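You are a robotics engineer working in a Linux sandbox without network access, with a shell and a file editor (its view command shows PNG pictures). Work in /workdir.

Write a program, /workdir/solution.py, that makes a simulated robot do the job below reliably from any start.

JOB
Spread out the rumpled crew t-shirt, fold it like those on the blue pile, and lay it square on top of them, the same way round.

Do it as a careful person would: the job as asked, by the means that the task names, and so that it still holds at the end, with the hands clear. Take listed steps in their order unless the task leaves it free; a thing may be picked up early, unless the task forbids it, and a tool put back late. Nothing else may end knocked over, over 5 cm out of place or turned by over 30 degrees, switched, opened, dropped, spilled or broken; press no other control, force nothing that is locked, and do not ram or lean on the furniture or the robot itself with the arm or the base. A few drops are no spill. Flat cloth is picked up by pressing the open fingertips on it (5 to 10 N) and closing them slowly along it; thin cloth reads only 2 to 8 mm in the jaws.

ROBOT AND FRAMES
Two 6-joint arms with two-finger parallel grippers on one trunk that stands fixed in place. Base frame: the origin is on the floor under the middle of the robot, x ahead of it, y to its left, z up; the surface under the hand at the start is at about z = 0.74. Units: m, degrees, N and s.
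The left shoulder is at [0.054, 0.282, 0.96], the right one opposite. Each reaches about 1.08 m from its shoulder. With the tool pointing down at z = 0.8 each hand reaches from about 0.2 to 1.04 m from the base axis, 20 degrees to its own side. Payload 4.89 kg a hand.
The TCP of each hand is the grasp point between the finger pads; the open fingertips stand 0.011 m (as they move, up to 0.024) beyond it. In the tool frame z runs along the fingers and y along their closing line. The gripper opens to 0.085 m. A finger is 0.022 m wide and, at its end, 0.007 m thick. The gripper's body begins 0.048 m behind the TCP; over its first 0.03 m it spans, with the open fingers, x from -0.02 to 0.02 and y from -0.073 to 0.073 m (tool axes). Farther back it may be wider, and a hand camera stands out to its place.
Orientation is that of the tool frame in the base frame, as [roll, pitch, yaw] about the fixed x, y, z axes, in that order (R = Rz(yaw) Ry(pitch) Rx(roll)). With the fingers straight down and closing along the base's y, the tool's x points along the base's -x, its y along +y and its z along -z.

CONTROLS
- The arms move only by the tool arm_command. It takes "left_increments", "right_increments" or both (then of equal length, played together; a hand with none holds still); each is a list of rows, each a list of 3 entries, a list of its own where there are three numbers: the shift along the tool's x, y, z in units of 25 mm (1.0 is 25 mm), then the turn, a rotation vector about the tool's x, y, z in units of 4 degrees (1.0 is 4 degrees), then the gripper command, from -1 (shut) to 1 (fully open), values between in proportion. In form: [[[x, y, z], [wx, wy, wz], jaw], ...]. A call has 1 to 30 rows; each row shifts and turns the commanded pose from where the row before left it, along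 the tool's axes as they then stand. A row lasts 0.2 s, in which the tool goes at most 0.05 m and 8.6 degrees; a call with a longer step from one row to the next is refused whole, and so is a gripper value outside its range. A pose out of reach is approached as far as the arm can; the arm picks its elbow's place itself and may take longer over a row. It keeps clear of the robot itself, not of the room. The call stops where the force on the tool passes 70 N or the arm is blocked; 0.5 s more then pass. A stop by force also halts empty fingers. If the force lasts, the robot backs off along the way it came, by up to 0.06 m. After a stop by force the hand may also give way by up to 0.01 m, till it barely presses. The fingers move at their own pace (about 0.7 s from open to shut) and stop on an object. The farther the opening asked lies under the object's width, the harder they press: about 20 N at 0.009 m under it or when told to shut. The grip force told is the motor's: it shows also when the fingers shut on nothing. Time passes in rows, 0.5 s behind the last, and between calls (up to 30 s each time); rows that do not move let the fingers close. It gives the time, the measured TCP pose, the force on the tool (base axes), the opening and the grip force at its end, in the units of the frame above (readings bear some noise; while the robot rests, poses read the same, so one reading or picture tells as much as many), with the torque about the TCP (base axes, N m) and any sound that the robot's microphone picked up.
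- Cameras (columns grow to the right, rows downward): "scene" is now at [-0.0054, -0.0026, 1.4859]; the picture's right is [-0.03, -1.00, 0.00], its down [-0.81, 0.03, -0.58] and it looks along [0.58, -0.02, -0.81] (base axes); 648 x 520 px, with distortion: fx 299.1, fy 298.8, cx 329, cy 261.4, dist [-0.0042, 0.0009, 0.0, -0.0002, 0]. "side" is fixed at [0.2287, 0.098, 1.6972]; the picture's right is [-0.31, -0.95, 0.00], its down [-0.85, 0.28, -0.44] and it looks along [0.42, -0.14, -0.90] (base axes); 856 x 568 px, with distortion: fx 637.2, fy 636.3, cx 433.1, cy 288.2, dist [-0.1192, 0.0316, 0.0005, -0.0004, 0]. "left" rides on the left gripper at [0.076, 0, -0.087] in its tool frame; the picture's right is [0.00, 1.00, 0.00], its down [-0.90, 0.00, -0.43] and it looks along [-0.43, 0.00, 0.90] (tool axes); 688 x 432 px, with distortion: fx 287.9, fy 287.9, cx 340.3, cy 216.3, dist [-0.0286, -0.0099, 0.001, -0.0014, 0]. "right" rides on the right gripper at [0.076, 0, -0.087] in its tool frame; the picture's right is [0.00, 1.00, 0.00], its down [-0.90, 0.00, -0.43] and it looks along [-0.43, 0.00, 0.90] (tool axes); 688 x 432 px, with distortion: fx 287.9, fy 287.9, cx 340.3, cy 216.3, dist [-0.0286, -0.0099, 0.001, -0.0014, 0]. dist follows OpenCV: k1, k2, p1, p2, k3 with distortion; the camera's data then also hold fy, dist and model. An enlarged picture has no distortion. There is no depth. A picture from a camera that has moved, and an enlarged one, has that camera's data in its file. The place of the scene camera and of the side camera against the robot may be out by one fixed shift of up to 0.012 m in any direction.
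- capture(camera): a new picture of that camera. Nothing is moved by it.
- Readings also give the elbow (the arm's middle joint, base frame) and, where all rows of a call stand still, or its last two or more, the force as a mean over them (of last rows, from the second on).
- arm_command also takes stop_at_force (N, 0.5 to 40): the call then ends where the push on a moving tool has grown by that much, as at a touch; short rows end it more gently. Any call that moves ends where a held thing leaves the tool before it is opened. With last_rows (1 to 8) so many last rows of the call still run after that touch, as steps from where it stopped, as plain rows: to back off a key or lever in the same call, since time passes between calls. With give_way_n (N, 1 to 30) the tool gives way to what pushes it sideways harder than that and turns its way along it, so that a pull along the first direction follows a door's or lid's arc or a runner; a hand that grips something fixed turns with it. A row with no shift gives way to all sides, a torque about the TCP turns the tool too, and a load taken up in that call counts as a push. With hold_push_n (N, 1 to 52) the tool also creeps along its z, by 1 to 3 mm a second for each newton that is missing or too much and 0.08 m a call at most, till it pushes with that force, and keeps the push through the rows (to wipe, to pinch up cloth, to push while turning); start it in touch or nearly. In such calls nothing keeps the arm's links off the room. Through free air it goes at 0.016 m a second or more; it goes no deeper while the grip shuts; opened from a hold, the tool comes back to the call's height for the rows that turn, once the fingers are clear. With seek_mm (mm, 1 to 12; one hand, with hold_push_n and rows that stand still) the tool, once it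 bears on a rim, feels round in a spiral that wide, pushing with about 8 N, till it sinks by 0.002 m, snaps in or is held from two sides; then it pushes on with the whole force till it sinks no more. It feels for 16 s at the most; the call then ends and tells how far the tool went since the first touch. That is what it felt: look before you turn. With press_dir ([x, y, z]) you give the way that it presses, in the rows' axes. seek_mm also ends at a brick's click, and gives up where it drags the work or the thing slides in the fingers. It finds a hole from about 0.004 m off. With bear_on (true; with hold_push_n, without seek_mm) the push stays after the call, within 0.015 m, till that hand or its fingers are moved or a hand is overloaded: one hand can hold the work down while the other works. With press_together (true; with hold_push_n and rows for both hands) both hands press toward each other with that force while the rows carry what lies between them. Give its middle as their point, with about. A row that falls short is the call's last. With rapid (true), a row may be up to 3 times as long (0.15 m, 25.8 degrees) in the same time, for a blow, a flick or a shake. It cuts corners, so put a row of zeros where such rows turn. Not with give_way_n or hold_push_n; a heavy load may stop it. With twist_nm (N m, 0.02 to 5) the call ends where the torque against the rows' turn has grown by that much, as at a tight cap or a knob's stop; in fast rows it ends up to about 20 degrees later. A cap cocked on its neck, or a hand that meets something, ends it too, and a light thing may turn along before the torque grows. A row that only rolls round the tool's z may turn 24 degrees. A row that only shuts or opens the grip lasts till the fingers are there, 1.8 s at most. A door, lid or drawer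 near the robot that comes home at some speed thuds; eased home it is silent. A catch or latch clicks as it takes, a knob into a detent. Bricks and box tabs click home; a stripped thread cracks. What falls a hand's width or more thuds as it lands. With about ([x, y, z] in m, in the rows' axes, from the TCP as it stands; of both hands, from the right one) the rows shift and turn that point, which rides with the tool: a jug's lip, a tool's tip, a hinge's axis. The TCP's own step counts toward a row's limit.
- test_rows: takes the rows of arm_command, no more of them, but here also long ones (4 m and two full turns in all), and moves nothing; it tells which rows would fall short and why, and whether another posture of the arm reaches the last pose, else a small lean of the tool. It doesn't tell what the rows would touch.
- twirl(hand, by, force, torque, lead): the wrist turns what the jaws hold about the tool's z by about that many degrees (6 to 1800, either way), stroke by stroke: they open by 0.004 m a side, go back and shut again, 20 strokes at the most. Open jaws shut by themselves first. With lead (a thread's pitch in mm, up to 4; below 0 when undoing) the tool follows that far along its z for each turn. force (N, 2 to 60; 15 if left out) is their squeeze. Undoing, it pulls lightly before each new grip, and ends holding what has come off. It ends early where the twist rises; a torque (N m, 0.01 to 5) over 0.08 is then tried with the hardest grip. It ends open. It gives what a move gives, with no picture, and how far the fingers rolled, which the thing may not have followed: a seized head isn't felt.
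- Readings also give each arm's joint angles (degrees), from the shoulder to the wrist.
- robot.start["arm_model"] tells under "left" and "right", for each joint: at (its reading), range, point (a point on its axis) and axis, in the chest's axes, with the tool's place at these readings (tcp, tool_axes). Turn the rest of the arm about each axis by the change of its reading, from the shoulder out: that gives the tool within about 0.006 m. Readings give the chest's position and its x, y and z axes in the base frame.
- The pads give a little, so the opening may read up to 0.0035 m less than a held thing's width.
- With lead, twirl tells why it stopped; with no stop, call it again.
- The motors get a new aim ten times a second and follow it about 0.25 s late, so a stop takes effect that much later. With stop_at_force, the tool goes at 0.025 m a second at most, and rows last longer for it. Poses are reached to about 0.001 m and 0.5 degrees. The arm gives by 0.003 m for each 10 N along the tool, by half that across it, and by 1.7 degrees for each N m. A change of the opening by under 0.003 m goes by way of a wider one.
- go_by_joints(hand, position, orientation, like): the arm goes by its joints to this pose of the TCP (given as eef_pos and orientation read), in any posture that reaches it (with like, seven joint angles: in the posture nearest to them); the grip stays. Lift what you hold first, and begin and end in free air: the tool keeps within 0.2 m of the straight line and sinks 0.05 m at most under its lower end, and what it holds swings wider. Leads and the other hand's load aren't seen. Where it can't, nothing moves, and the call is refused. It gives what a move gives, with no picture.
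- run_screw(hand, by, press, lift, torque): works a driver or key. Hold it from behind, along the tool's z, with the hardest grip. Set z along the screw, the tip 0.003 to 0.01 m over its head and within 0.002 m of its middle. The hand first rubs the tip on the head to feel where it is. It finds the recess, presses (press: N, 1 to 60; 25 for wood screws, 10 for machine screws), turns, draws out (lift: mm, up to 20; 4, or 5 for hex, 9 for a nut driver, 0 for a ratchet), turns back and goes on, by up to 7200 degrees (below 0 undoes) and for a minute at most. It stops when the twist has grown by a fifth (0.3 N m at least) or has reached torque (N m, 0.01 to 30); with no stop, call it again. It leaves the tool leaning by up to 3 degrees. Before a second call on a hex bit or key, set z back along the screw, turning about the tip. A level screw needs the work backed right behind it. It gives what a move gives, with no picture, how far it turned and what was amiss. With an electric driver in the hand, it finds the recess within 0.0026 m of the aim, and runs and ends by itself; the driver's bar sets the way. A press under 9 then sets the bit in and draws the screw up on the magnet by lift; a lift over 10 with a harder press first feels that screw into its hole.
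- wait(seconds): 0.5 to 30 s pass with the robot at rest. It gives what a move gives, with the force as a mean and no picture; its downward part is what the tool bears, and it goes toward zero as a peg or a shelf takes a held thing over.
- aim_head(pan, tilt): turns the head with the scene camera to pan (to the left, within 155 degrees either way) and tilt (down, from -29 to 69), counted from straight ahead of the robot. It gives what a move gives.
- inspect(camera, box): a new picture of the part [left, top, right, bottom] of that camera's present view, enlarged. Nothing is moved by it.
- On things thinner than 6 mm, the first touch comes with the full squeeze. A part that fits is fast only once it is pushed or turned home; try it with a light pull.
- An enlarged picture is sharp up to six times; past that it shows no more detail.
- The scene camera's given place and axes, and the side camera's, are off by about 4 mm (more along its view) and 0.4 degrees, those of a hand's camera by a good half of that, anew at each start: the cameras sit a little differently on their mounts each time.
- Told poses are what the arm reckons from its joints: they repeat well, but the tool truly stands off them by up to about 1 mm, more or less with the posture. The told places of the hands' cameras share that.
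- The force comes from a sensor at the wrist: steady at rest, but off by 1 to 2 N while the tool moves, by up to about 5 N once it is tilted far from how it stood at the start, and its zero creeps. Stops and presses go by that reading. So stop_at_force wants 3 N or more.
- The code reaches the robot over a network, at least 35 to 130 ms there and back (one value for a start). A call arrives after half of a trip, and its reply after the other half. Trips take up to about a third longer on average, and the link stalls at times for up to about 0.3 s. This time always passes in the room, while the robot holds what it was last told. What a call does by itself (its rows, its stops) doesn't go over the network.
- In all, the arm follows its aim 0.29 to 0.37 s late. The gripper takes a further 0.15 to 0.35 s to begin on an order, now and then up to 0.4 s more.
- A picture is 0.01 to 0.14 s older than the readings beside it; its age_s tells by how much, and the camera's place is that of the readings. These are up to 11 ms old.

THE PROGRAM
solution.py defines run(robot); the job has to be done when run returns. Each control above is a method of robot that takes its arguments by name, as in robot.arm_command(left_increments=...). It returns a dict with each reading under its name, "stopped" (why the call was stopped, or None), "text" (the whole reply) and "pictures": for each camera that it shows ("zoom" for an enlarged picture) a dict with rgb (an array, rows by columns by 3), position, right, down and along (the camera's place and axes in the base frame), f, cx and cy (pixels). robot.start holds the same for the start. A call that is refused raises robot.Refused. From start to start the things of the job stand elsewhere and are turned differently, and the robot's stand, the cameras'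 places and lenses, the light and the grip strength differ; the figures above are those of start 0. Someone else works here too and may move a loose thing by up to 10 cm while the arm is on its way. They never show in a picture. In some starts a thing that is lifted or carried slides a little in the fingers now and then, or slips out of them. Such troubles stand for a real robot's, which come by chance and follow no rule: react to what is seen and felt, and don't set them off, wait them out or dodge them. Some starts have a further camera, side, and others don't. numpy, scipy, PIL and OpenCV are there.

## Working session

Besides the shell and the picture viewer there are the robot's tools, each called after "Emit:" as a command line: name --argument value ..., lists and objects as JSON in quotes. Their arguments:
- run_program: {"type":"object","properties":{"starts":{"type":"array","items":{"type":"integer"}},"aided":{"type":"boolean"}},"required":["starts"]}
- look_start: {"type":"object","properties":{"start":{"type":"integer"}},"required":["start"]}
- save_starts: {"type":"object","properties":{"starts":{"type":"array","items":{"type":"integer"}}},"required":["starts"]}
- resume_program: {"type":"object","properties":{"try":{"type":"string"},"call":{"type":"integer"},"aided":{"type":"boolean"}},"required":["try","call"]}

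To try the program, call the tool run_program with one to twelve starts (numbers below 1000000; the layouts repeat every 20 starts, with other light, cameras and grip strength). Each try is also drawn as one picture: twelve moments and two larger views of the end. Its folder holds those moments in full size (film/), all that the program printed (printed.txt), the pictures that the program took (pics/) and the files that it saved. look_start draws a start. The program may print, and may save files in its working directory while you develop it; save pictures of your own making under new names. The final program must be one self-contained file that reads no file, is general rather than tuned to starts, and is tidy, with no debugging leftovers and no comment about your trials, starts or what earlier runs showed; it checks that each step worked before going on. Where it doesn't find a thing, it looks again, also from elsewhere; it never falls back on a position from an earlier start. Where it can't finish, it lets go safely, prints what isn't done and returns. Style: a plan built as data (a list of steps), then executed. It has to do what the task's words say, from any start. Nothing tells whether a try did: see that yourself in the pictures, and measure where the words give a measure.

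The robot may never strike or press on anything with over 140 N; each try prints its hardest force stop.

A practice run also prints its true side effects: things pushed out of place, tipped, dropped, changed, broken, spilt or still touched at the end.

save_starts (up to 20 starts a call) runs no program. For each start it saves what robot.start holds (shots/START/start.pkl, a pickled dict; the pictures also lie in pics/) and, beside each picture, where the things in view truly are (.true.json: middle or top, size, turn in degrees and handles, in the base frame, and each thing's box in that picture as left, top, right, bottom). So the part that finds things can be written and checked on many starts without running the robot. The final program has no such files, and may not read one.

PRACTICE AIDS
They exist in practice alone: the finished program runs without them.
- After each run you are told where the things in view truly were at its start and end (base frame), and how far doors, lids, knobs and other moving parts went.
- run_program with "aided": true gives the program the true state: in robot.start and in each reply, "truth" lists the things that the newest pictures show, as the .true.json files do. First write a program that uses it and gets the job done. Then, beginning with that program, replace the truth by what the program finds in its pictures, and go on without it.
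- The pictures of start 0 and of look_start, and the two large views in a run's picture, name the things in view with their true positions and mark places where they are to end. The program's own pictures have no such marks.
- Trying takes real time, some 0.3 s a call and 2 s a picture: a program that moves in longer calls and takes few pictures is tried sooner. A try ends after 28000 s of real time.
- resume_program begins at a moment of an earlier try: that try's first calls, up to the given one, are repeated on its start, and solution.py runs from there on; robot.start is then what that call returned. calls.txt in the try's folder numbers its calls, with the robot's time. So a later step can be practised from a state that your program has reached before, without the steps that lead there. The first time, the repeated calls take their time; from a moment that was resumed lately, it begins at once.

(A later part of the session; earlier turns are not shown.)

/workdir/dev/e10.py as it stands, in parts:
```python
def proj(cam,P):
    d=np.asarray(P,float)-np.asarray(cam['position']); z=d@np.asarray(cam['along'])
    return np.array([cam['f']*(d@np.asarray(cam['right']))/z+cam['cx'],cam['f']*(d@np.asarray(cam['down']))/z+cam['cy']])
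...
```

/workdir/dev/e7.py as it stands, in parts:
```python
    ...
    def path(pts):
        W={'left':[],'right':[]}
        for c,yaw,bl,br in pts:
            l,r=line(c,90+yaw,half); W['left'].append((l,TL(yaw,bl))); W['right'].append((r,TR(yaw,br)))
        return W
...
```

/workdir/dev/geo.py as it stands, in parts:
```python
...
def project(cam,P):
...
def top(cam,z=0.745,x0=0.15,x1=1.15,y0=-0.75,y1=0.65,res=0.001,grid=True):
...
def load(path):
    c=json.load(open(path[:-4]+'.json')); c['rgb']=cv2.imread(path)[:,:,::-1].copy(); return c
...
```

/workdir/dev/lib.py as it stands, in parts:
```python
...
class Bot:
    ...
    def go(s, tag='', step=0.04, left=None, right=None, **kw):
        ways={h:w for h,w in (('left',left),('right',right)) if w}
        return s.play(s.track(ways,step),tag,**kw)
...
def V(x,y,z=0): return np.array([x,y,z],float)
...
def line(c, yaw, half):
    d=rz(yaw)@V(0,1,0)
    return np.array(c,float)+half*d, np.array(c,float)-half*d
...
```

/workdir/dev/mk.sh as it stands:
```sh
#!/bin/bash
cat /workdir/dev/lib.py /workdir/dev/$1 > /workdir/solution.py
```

View /workdir/v/b.png

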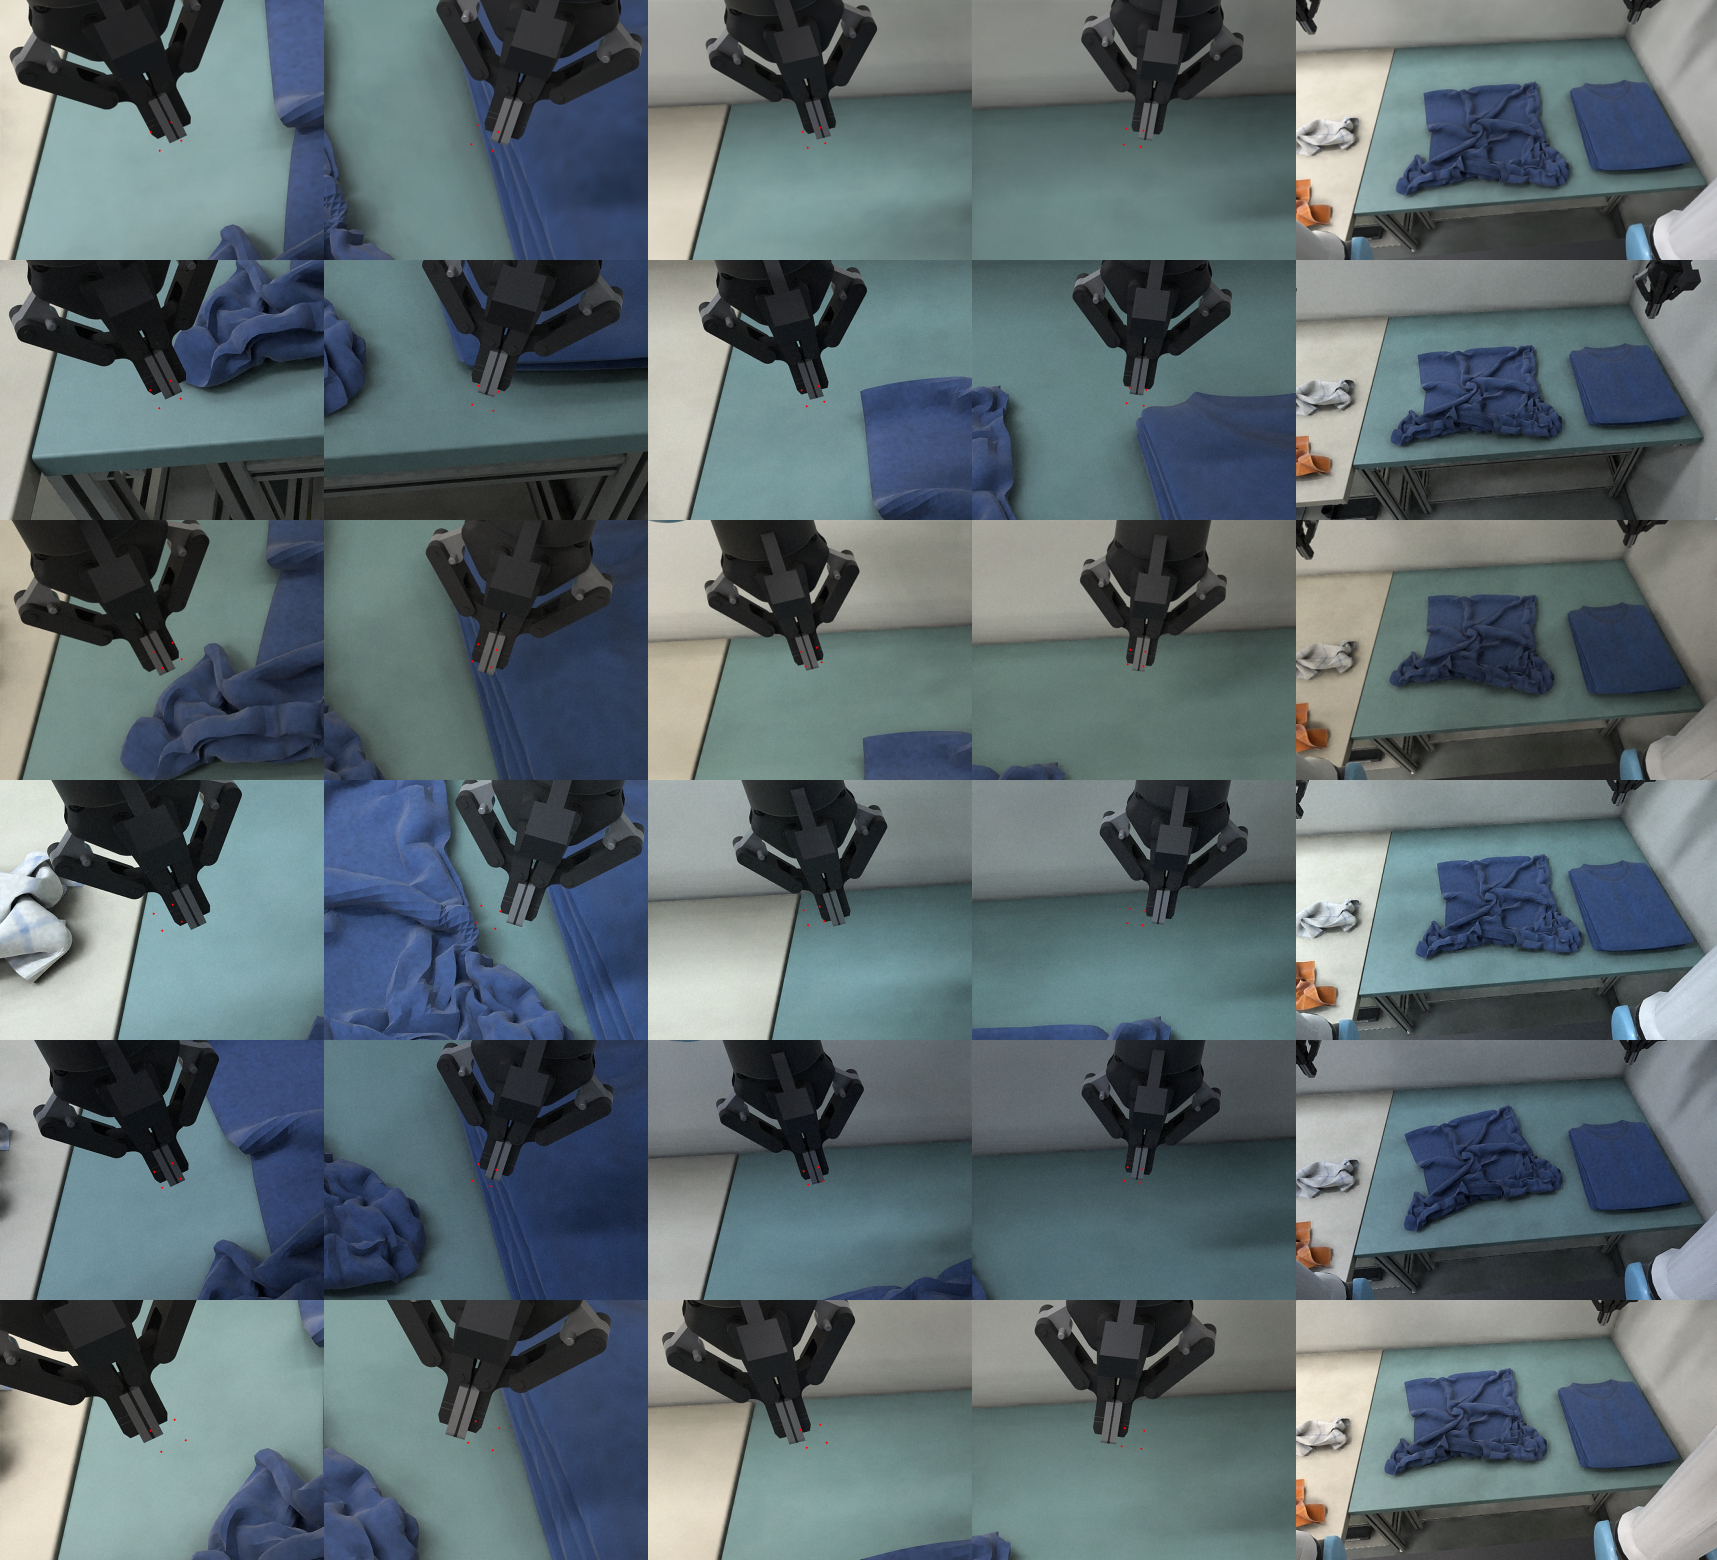

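```bash
cd /workdir/dev; python3 - <<'E'
import sys,glob; sys.path.insert(0,'/workdir/dev')
from geo import *
rows=[];acc=[]
for i in (0,1,3,4,6,8,11,12,13,14,17,18):
    d=pickle.load(open(f'/workdir/runs/013_start{i}/cal.pkl','rb'))
    ims=[]
    for p,R,c in d['tips']:
        s=0.0005; ys=np.arange(-0.05,0.05,s); zs=np.arange(-0.06,0.06,s)
        Y,Z=np.meshgrid(ys,zs); P=p+np.stack([np.full_like(Y,0.011),Y,Z],-1)@R.T
        uv=project(c,P).astype(np.float32); im=cv2.remap(c['rgb'],uv[...,0],uv[...,1],cv2.INTER_LINEAR)
        g=np.log(im.astype(np.float32).mean(2)+8)
        ty,tz=np.meshgrid(np.arange(-0.012,0.0121,s),np.arange(-0.022,0.0121,s))
        T=((abs(ty)<0.007)&(abs(ty)>0.0008)&(tz>-0.014)).astype(np.float32)
        sc=cv2.matchTemplate(g,T,cv2.TM_CCOEFF_NORMED); _,m,_,loc=cv2.minMaxLoc(sc)
        dy=ys[loc[0]]+0.012; dz=zs[loc[1]]+0.022
        print(i,round(m,2),round(dy*1000,1),round(dz*1000,1),end=' | ')
        acc.append(cv2.warpAffine(im,np.float32([[1,0,-dy/s],[0,1,-dz/s]]),im.shape[1::-1]).astype(float))
    print()
m=np.mean(acc,0)[:,:,::-1]; m=cv2.resize(np.clip(m*1.8,0,255).astype(np.uint8),None,fx=4,fy=4,interpolation=cv2.INTER_CUBIC)
for k in range(-5,6):
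    cv2.putText(m,str(k*10),(0,480+k*80),0,0.5,(0,255,255)); cv2.line(m,(30,480+k*80),(330,480+k*80),(0,255,255)); cv2.line(m,(400+k*80,800),(400+k*80,900),(0,255,255))
cv2.imwrite('/workdir/v/b.png',m)
E
```

```text
0 0.78 -6.0 0.0 | 0 0.74 -9.0 -5.5 | 0 0.75 -7.0 -3.0 | 0 0.73 -9.0 -4.5 | 
1 0.71 9.5 -11.0 | 1 0.72 10.5 1.5 | 1 0.69 10.5 -11.5 | 1 0.7 11.0 -3.5 | 
3 0.75 -4.0 -2.5 | 3 0.68 1.0 -8.5 | 3 0.68 -2.0 -3.5 | 3 0.68 1.0 -7.5 | 
4 0.72 9.0 -12.0 | 4 0.69 17.5 -3.0 | 4 0.69 14.5 -7.5 | 4 0.69 19.5 -0.5 | 
6 0.74 5.5 7.0 | 6 0.75 -3.5 9.0 | 6 0.72 2.5 7.0 | 6 0.73 -3.0 8.0 | 
8 0.75 -6.0 -7.5 | 8 0.71 -1.0 -6.5 | 8 0.71 -5.5 -8.5 | 8 0.72 -2.5 -6.0 | 
11 0.67 -2.0 -5.0 | 11 0.7 9.0 -4.5 | 11 0.69 2.5 -0.5 | 11 0.7 9.5 0.5 | 
12 0.72 -15.0 0.0 | 12 0.69 -8.5 -13.5 | 12 0.7 -15.0 -2.0 | 12 0.7 -10.5 -10.0 | 
13 0.75 -15.5 12.0 | 13 0.68 -18.0 -6.0 | 13 0.72 -18.0 10.5 | 13 0.7 -19.5 -0.5 | 
14 0.74 -3.5 5.0 | 14 0.68 -5.5 -3.5 | 14 0.71 -2.5 3.5 | 14 0.68 -3.5 -1.0 | 
17 0.75 7.5 8.5 | 17 0.75 -5.5 11.0 | 17 0.75 5.5 6.5 | 17 0.74 -2.5 9.5 | 
18 0.68 7.5 -8.0 | 18 0.68 15.5 1.0 | 18 0.71 12.0 -3.0 | 18 0.69 17.0 1.5 | 
```

View /workdir/v/b.png

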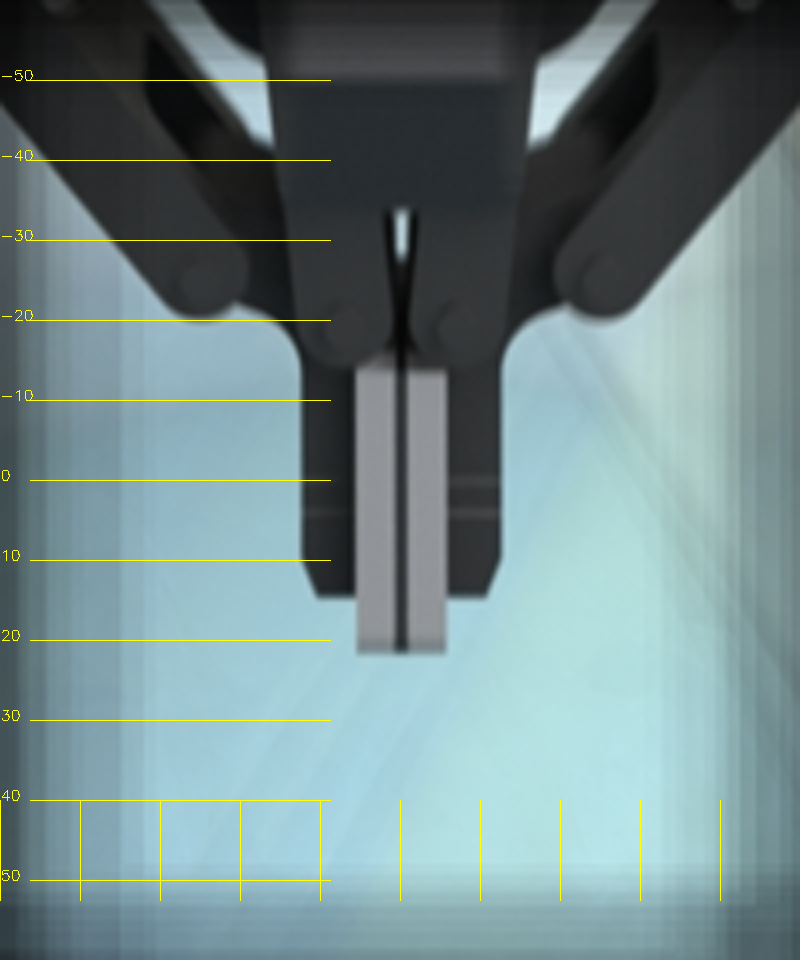

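```bash
mkdir -p /workdir/dev/src; cd /workdir/dev/src; cat > a_head.py <<'E'
"""Spread a rumpled t-shirt, fold it like those on the pile and lay it on top of them.

The shirt is shaken out by its hem and laid flat, both sides are folded onto its back, the hem is
folded up to the shoulders, and the packet is turned over onto the pile. Each step measures the
outline of the cloth in a top view made from the head camera, and checks its own result there.
Lengths are in metres and angles in degrees; a heading counts from the base's x axis to the left.
"""
from collections import namedtuple

import cv2
import numpy as np
from scipy.optimize import least_squares
from scipy.spatial.transform import Rotation

HANDS = ("left", "right")
TABLE_Z = 0.74
TABLE_THICKNESS = 0.03
FULL_OPENING = 0.085
FINGER_LENGTH = 0.023        # from the TCP to the tips of nearly shut fingers
FINGER_HALF_WIDTH = 0.011
CELL = 0.002                 # of the top view
UP = np.array([0.0, 0.0, 1.0])


class Trouble(Exception):
    """A step cannot go on as planned."""


# ---------------------------------------------------------------- geometry

def unit(heading):
    return np.array([np.cos(np.radians(heading)), np.sin(np.radians(heading))])


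def heading_of(vector):
    return float(np.degrees(np.arctan2(vector[1], vector[0])))


def at(xy, z):
    return np.array([xy[0], xy[1], z], float)


def turn(axis, angle):
    return Rotation.from_rotvec(np.radians(angle) * np.asarray(axis, float)).as_matrix()


def tool(closing, lean=0.0):
    """Fingers down, closing along that heading, and leaning toward the heading closing - 90.

    The hand camera is on the lower side with a positive lean, on the upper side with a negative one.
    """
    return turn(UP, closing - 90) @ turn([0, 1, 0], -lean) @ np.diag([-1.0, 1.0, -1.0])


def tilted(rotation, heading, angle):
    """The same tool with its fingers tilted toward a heading."""
    return turn(at(unit(heading - 90), 0), angle) @ rotation


class Line(namedtuple("Line", "point normal")):
    """A straight edge in the table plane, with its normal pointing out of the shape."""

    @property
    def heading(self):
        return heading_of(self.normal)

    def offset(self, points):
        return (np.asarray(points) - self.point) @ self.normal

    def moved(self, outward):
        return Line(self.point + outward * self.normal, self.normal)

    def foot(self, point):
        return point - self.offset(point) * self.normal

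    def meet(self, other):
        normals = np.array([self.normal, other.normal])
        return np.linalg.solve(normals, [self.point @ self.normal, other.point @ other.normal])


def extreme(points, heading):
    return points[np.argmax(points @ unit(heading))]


def rim(points, heading, part=(0.0, 1.0)):
    """The outermost points toward a heading, over a part of the shape's breadth (from its right)."""
    along = points @ unit(heading + 90)
    low, high = along.min() + np.ptp(along) * np.array(part)
    points, along = points[(along >= low) & (along <= high)], along[(along >= low) & (along <= high)]
    bins = np.floor(along / (2 * CELL)).astype(int)
    order = np.lexsort((-(points @ unit(heading)), bins))
    return points[order[np.unique(bins[order], return_index=True)[1]]]


def edge(points, heading, part=(0.1, 0.9)):
    """The line that best fits that rim; bumps and notches count little."""
    outer = rim(points, heading, part)
    along, out = outer @ unit(heading + 90), outer @ unit(heading)
    middle = along.mean()
    fit = least_squares(lambda q: q[0] + q[1] * (along - middle) - out, [np.median(out), 0.0],
                        loss="soft_l1", f_scale=CELL).x
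    point = fit[0] * unit(heading) + middle * unit(heading + 90)
    return Line(point, unit(heading - np.degrees(np.arctan(fit[1]))))


# ---------------------------------------------------------------- seeing

class Lens:
    """The camera of a picture, set right by a shift and a small turn (six numbers)."""

    def __init__(self, picture, correction=(0.0,) * 6):
        self.picture = picture
        self.place = np.array(picture["position"]) + correction[:3]
        axes = np.array([picture[name] for name in ("right", "down", "along")]).T
        self.axes = Rotation.from_rotvec(correction[3:]).as_matrix() @ axes

    def pixel(self, points):
        seen = (np.asarray(points) - self.place) @ self.axes
        flat = seen[..., :2] / np.maximum(seen[..., 2:], 1e-3)
        picture = self.picture
        return flat * [picture["f"], picture.get("fy", picture["f"])] + [picture["cx"], picture["cy"]]

    def sample(self, points):
        u, v = np.moveaxis(self.pixel(points).astype(np.float32), -1, 0)
        return cv2.remap(np.ascontiguousarray(self.picture["rgb"]), u, v, cv2.INTER_LINEAR)


def find_pads(picture, position, rotation):
    """Where the grey pads of a shut hand are, and the pixel at which they show; None if they do not."""
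    grain = 0.0005
    across, along = np.meshgrid(np.arange(-0.05, 0.05, grain), np.arange(-0.06, 0.06, grain))
    face = position + np.stack([np.full_like(across, FINGER_HALF_WIDTH), across, along], -1) @ rotation.T
    lens = Lens(picture)
    brightness = np.log(lens.sample(face).mean(2, dtype=np.float32) + 8)
    y, z = np.meshgrid(np.arange(-24, 25) * grain, np.arange(-42, 27) * grain)
    pattern = ((abs(y) < 0.0057) & (abs(y) > 0.0008) & (z > -0.0125)).astype(np.float32)
    _, score, _, (column, row) = cv2.minMaxLoc(cv2.matchTemplate(brightness, pattern, cv2.TM_CCOEFF_NORMED))
    if score < 0.65:
        return None
    return position + FINGER_HALF_WIDTH * rotation[:, 0], lens.pixel(face[row + 42, column + 24])


def fit_correction(sightings):
    """The correction of the head camera that puts the pads where they were seen."""
    spread = np.array([0.008] * 3 + [np.radians(0.4)] * 3)

    def misfit(correction):
        errors = [(Lens(picture, correction).pixel(point) - pixel) / picture["f"] / 0.001
                  for picture, point, pixel in sightings]
        return np.r_[np.ravel(errors), correction / spread]

    return least_squares(misfit, np.zeros(6), x_scale=spread, loss="soft_l1").x


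def tint(rgb):
    """Blue against green and green against red, as logarithms: the same in light and shade."""
    red, green, blue = np.moveaxis(np.log(np.asarray(rgb, np.float32) + 6), -1, 0)
    return blue - green, green - red


def disc(radius):
    size = 2 * int(round(radius / CELL)) + 1
    return cv2.getStructuringElement(cv2.MORPH_ELLIPSE, (size, size))


def morph(mask, operation, radius):
    return cv2.morphologyEx(mask.astype(np.uint8), operation, disc(radius)) > 0


def patches(mask, least_area):
    """The connected parts of a mask with their holes filled, largest first."""
    contours = cv2.findContours(mask.astype(np.uint8), cv2.RETR_EXTERNAL, cv2.CHAIN_APPROX_NONE)[0]
    large = sorted((c for c in contours if cv2.contourArea(c) * CELL ** 2 >= least_area), key=cv2.contourArea)
    return [cv2.drawContours(np.zeros(mask.shape, np.uint8), [c], 0, 1, -1) > 0 for c in reversed(large)]


class TopView:
    """A picture laid onto the table plane, split into blue cloth and bare green table."""

    GRID = np.stack(np.meshgrid(np.arange(0.15, 1.35, CELL), np.arange(-0.8, 0.7, CELL), indexing="ij"), -1)

    def __init__(self, lens):
        self.eye = lens.place
        self.rgb = lens.sample(np.dstack([self.GRID, np.full(self.GRID.shape[:2], TABLE_Z)]))
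        smooth = cv2.GaussianBlur(self.rgb.astype(np.float32), (0, 0), 0.8)
        blueness, greenness = tint(smooth)
        greenish = (greenness > 0.15) & (blueness < 0.2) & (smooth.mean(2) > 30)
        if greenish.sum() * CELL ** 2 < 0.03:
            raise Trouble("the table is not in view")
        blueness -= np.median(blueness[greenish])
        greenness -= np.median(greenness[greenish])
        self.bare = morph((abs(blueness) < 0.12) & (abs(greenness) < 0.11), cv2.MORPH_OPEN, 0.002)
        blue = (blueness > 0.19) & (blueness - greenness > 0.27)
        self.cloth = morph(morph(blue, cv2.MORPH_CLOSE, 0.002), cv2.MORPH_OPEN, 0.002)

    def outline(self, mask):
        return self.GRID[mask & ~morph(mask, cv2.MORPH_ERODE, CELL)]

    def raised(self, points, height):
        """Where points of this view truly are if they lie that high above the table."""
        return self.eye[:2] + (points - self.eye[:2]) * (1 - height / (self.eye[2] - TABLE_Z))


Table = namedtuple("Table", "front back left right")


def find_table(view):
    """The edges of the green table; walls stand along its back and its right side."""
    parts = patches(morph(view.bare | view.cloth, cv2.MORPH_CLOSE, 0.01), 0.3)
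    if not parts:
        raise Trouble("the table is not in view")
    points = view.outline(parts[0])
    bare = view.GRID[view.bare & parts[0]]
    return Table(front=edge(view.raised(points, -TABLE_THICKNESS), 180, (0.15, 0.7)).point[0],
                 back=edge(points, 0).point[0], left=edge(points, 90).point[1],
                 right=np.percentile(rim(bare, -90)[:, 1], 10))
E
cat > /tmp/t2.py <<'E'
import sys,pickle; sys.path.insert(0,'/workdir/dev/src')
from a_head import *
np.set_printoptions(precision=4,suppress=True,linewidth=200)
ims=[]
for i in (0,1,3,4,6,8,11,12,13,14,17,18):
    d=pickle.load(open(f'/workdir/runs/013_start{i}/cal.pkl','rb'))
    t=d['truth']; t=t['things'] if isinstance(t,dict) else t
    pl=[x for x in t if x['name'].startswith('folded')][0]['centre']; dx,dy=pl[0]-0.532,pl[1]+0.419
    S=[(c,)+find_pads(c,p,R) for p,R,c in d['tips']]
    k=fit_correction(S); res=[np.linalg.norm(Lens(c,k).pixel(p)-u)/c['f']*1000 for c,p,u in S]
    v=TopView(Lens(d['zoom'],k)); T=find_table(v)
    P=[v.outline(m) for m in patches(v.cloth,0.03)]
    pile=min(P,key=lambda p:p[:,1].mean())
    e=lambda h,z,part=(0.15,0.85): edge(v.raised(pile,z),h,part)
    print(i,len(P),'res',np.round(res,1),'table',np.array(T)-[dx,dx,dy,dy],'near %.4f %.1f left %.4f %.1f right %.4f %.1f far %.4f'%(e(180,0).point[0]-dx,e(180,0).heading%360,e(90,0).point[1]-dy,e(90,0).heading,e(-90,.039).point[1]-dy,e(-90,.039).heading,v.raised(pile,.039)[:,0].max()-dx))
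    im=v.rgb[:,:,::-1].copy(); im[v.cloth&~morph(v.cloth,cv2.MORPH_ERODE,.002)]=(0,0,255); im[v.bare&~morph(v.bare,cv2.MORPH_ERODE,.002)]=(0,255,0)
    ims.append(im[::-1,::-1][60:560,50:])
    pickle.dump(k,open(f'/workdir/runs/013_start{i}/k.pkl','wb'))
cv2.imwrite('/workdir/v/b.png',np.vstack([np.hstack(ims[k:k+3]) for k in range(0,12,3)])[:,:])
E
python3 /tmp/t2.py
```

```text
0 2 res [0.2 0.4 0.2 0.3] table [ 0.301   0.9956  0.388  -0.594 ] near 0.3646 180.0 left -0.2811 89.3 right -0.5495 -89.8 far 0.6877
1 2 res [0.1 0.2 0.1 0.1] table [ 0.3011  0.996   0.3869 -0.594 ] near 0.3644 179.2 left -0.2802 88.9 right -0.5498 -90.1 far 0.6897
3 2 res [0.1 0.4 0.2 0.3] table [ 0.3005  0.9956  0.388  -0.592 ] near 0.3680 178.2 left -0.2803 88.7 right -0.5486 -89.8 far 0.6847
4 2 res [0.  0.6 0.2 0.7] table [ 0.3001  0.9955  0.388  -0.594 ] near 0.3653 178.9 left -0.2806 89.1 right -0.5487 -90.0 far 0.6873
6 2 res [0.4 0.2 0.3 0.2] table [ 0.2995  0.994   0.3862 -0.594 ] near 0.3631 179.1 left -0.2809 88.7 right -0.5496 -90.1 far 0.6883
8 2 res [0.5 0.3 0.4 0.3] table [ 0.3001  0.9946  0.388  -0.592 ] near 0.3663 178.9 left -0.2800 88.8 right -0.5486 -89.9 far 0.6861
11 2 res [0.3 0.3 0.3 0.4] table [ 0.3001  0.9933  0.388  -0.592 ] near 0.3649 179.6 left -0.2806 89.0 right -0.5478 -89.7 far 0.6874
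12 2 res [0.1 0.2 0.2 0.2] table [ 0.301  0.996  0.388 -0.594] near 0.3665 179.8 left -0.2806 88.8 right -0.5483 -90.1 far 0.6869
13 2 res [0.3 0.2 0.4 0. ] table [ 0.2997  0.995   0.388  -0.596 ] near 0.3649 180.1 left -0.2811 89.0 right -0.5504 -90.0 far 0.6897
14 2 res [0.1 0.6 0.1 0.6] table [ 0.2995  0.9959  0.3887 -0.594 ] near 0.3646 179.8 left -0.2803 89.0 right -0.5480 -89.7 far 0.6896
17 2 res [0.2 0.5 0.2 0.3] table [ 0.3006  0.9956  0.3863 -0.596 ] near 0.3632 179.1 left -0.2817 88.8 right -0.5508 -90.0 far 0.6904
18 2 res [0.2 0.1 0.2 0.2] table [ 0.3013  0.9949  0.386  -0.594 ] near 0.3645 179.3 left -0.2814 88.7 right -0.5501 -89.9 far 0.6895
```

View /workdir/v/b.png

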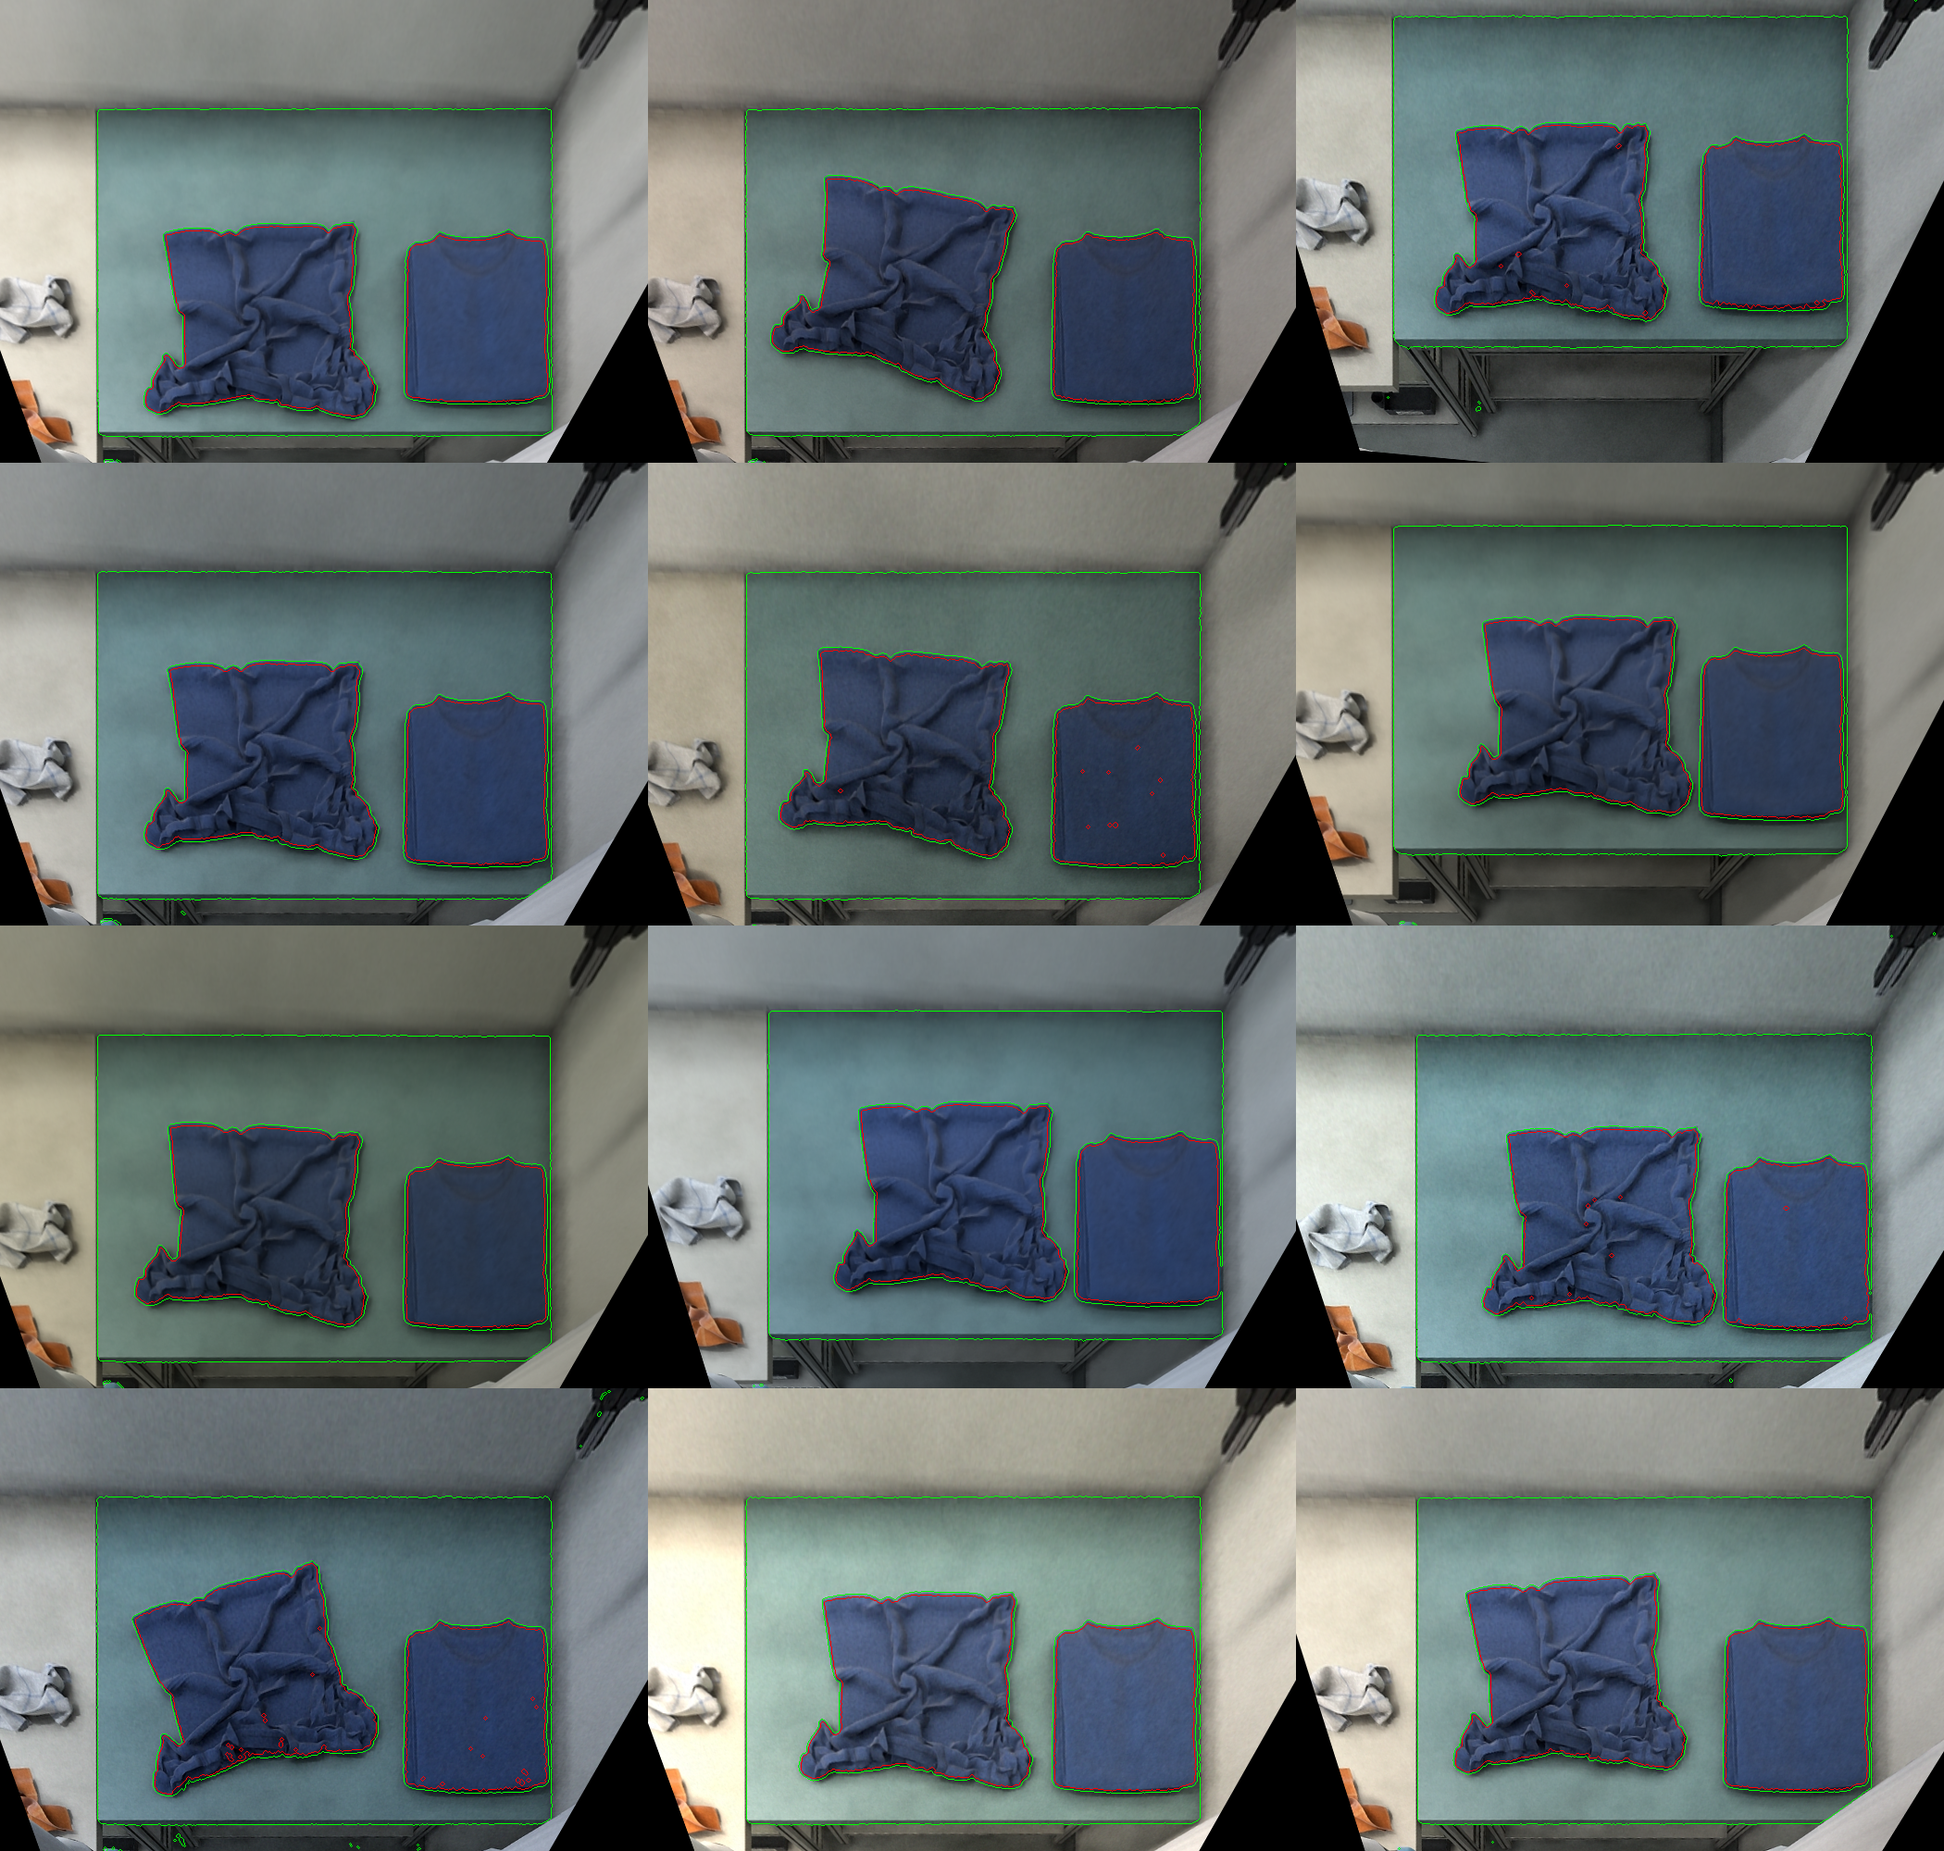

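```bash
cd /workdir/dev; cat > e11.py <<'E'
def run(robot):
    b=Bot(robot); out=[]
    b.show=lambda *a:None
    R=tool(90,25.5)
    for x,y in ((0.70,-0.33),(0.40,-0.30),(0.55,-0.40)):
        p=V(x,y,1.0)-R@np.array([0.076,0,-0.087])
        b.go('',right=[(p,R,1)])
        out.append(robot.capture(camera='right')['pictures']['right'])
    R=tool(0,-10)
    b.go('',right=[(V(0.5,-0.2,0.95),tool(45,0),1),(V(0.53,-0.15,0.83),tool(180,-70),1)]) if 0 else None
    b.go('',right=[(V(0.5,-0.2,0.95),tool(135,0),1),(V(0.53,-0.2,0.87),tool(180,-35),1)])
    out.append(robot.capture(camera='right')['pictures']['right'])
    pickle.dump(out,open('p.pkl','wb'))
E
./mk.sh e11.py
```

```text
(no output)
```

Emit:
run_program --starts '[0]' --aided true

```text
start 0: the program ran to its end; ended at 10 s after 8 calls; force stops 0; side effects: none; picture: runs/014_start0/film.png
truly, at the start (base frame, m): blue t-shirt middle [0.482, 0.02, 0.754], its own corners (two of the hem, then the upper outer ends) [[0.736, -0.156, 0.746], [0.694, 0.237, 0.741], [0.343, 0.274, 0.746], [0.363, -0.187, 0.745]], the middle of its top edge [0.363, 0.033, 0.776], 44% lying open; folded blue t-shirt middle [0.532, -0.419, 0.769], turned -89.0 degrees; folded blue t-shirt middle [0.549, -0.414, 0.749], turned -91.0 degrees; white wiping cloth middle [0.554, 0.527, 0.758], its own corners [[0.595, 0.443, 0.741], [0.518, 0.48, 0.741], [0.507, 0.527, 0.741], [0.59, 0.657, 0.741]], 30% lying open
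truly, at the end (base frame, m): blue t-shirt middle [0.482, 0.02, 0.754], its own corners (two of the hem, then the upper outer ends) [[0.736, -0.156, 0.746], [0.694, 0.237, 0.741], [0.343, 0.274, 0.746], [0.363, -0.187, 0.745]], the middle of its top edge [0.363, 0.033, 0.776], 44% lying open; folded blue t-shirt middle [0.532, -0.419, 0.769], turned -89.0 degrees; folded blue t-shirt middle [0.549, -0.414, 0.749], turned -91.0 degrees; white wiping cloth middle [0.554, 0.527, 0.758], its own corners [[0.595, 0.443, 0.741], [0.518, 0.48, 0.741], [0.507, 0.527, 0.741], [0.59, 0.657, 0.741]], 30% lying open
```

```bash
cd /workdir/dev; python3 - <<'E'
import sys,glob; sys.path.insert(0,'/workdir/dev')
from geo import *
d=pickle.load(open('/workdir/runs/014_start0/p.pkl','rb'))
ims=[]
for c in d:
    im=top(c,0.77,0.3,0.8,-0.62,-0.22,0.0008)
    for (x,y,yaw),col in (((0.532,-0.419,1),(0,0,255)),((0.549,-0.414,-1),(0,255,0))):
        a=np.radians(yaw); Rm=np.array([[np.cos(a),-np.sin(a)],[np.sin(a),np.cos(a)]])
        P=np.array([[1,1],[1,-1],[-1,-1],[-1,1]])*[0.186,0.143]@Rm.T+[x,y]
        cv2.polylines(im,[np.stack([(-0.22-P[:,1])/0.0008,(0.8-P[:,0])/0.0008],1).round().astype(np.int32)],True,col,1)
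    p=c['position']; cv2.circle(im,(int((-0.22-p[1])/0.0008),int((0.8-p[0])/0.0008)),5,(255,255,255),1)
    ims.append(im)
a=np.hstack(ims[:3]); b=np.zeros((432,a.shape[1],3),np.uint8); b[:,:688]=d[3]['rgb'][:,:,::-1]; b[:,700:1388]=d[2]['rgb'][:,:,::-1]
cv2.imwrite('/workdir/v/b.png',np.vstack([a,b]))
E
```

```text
/workdir/dev/geo.py:22: RuntimeWarning: overflow encountered in cast
  uv=project(cam,np.stack([X,Y,np.full_like(X,z)],-1)).astype(np.float32)
```

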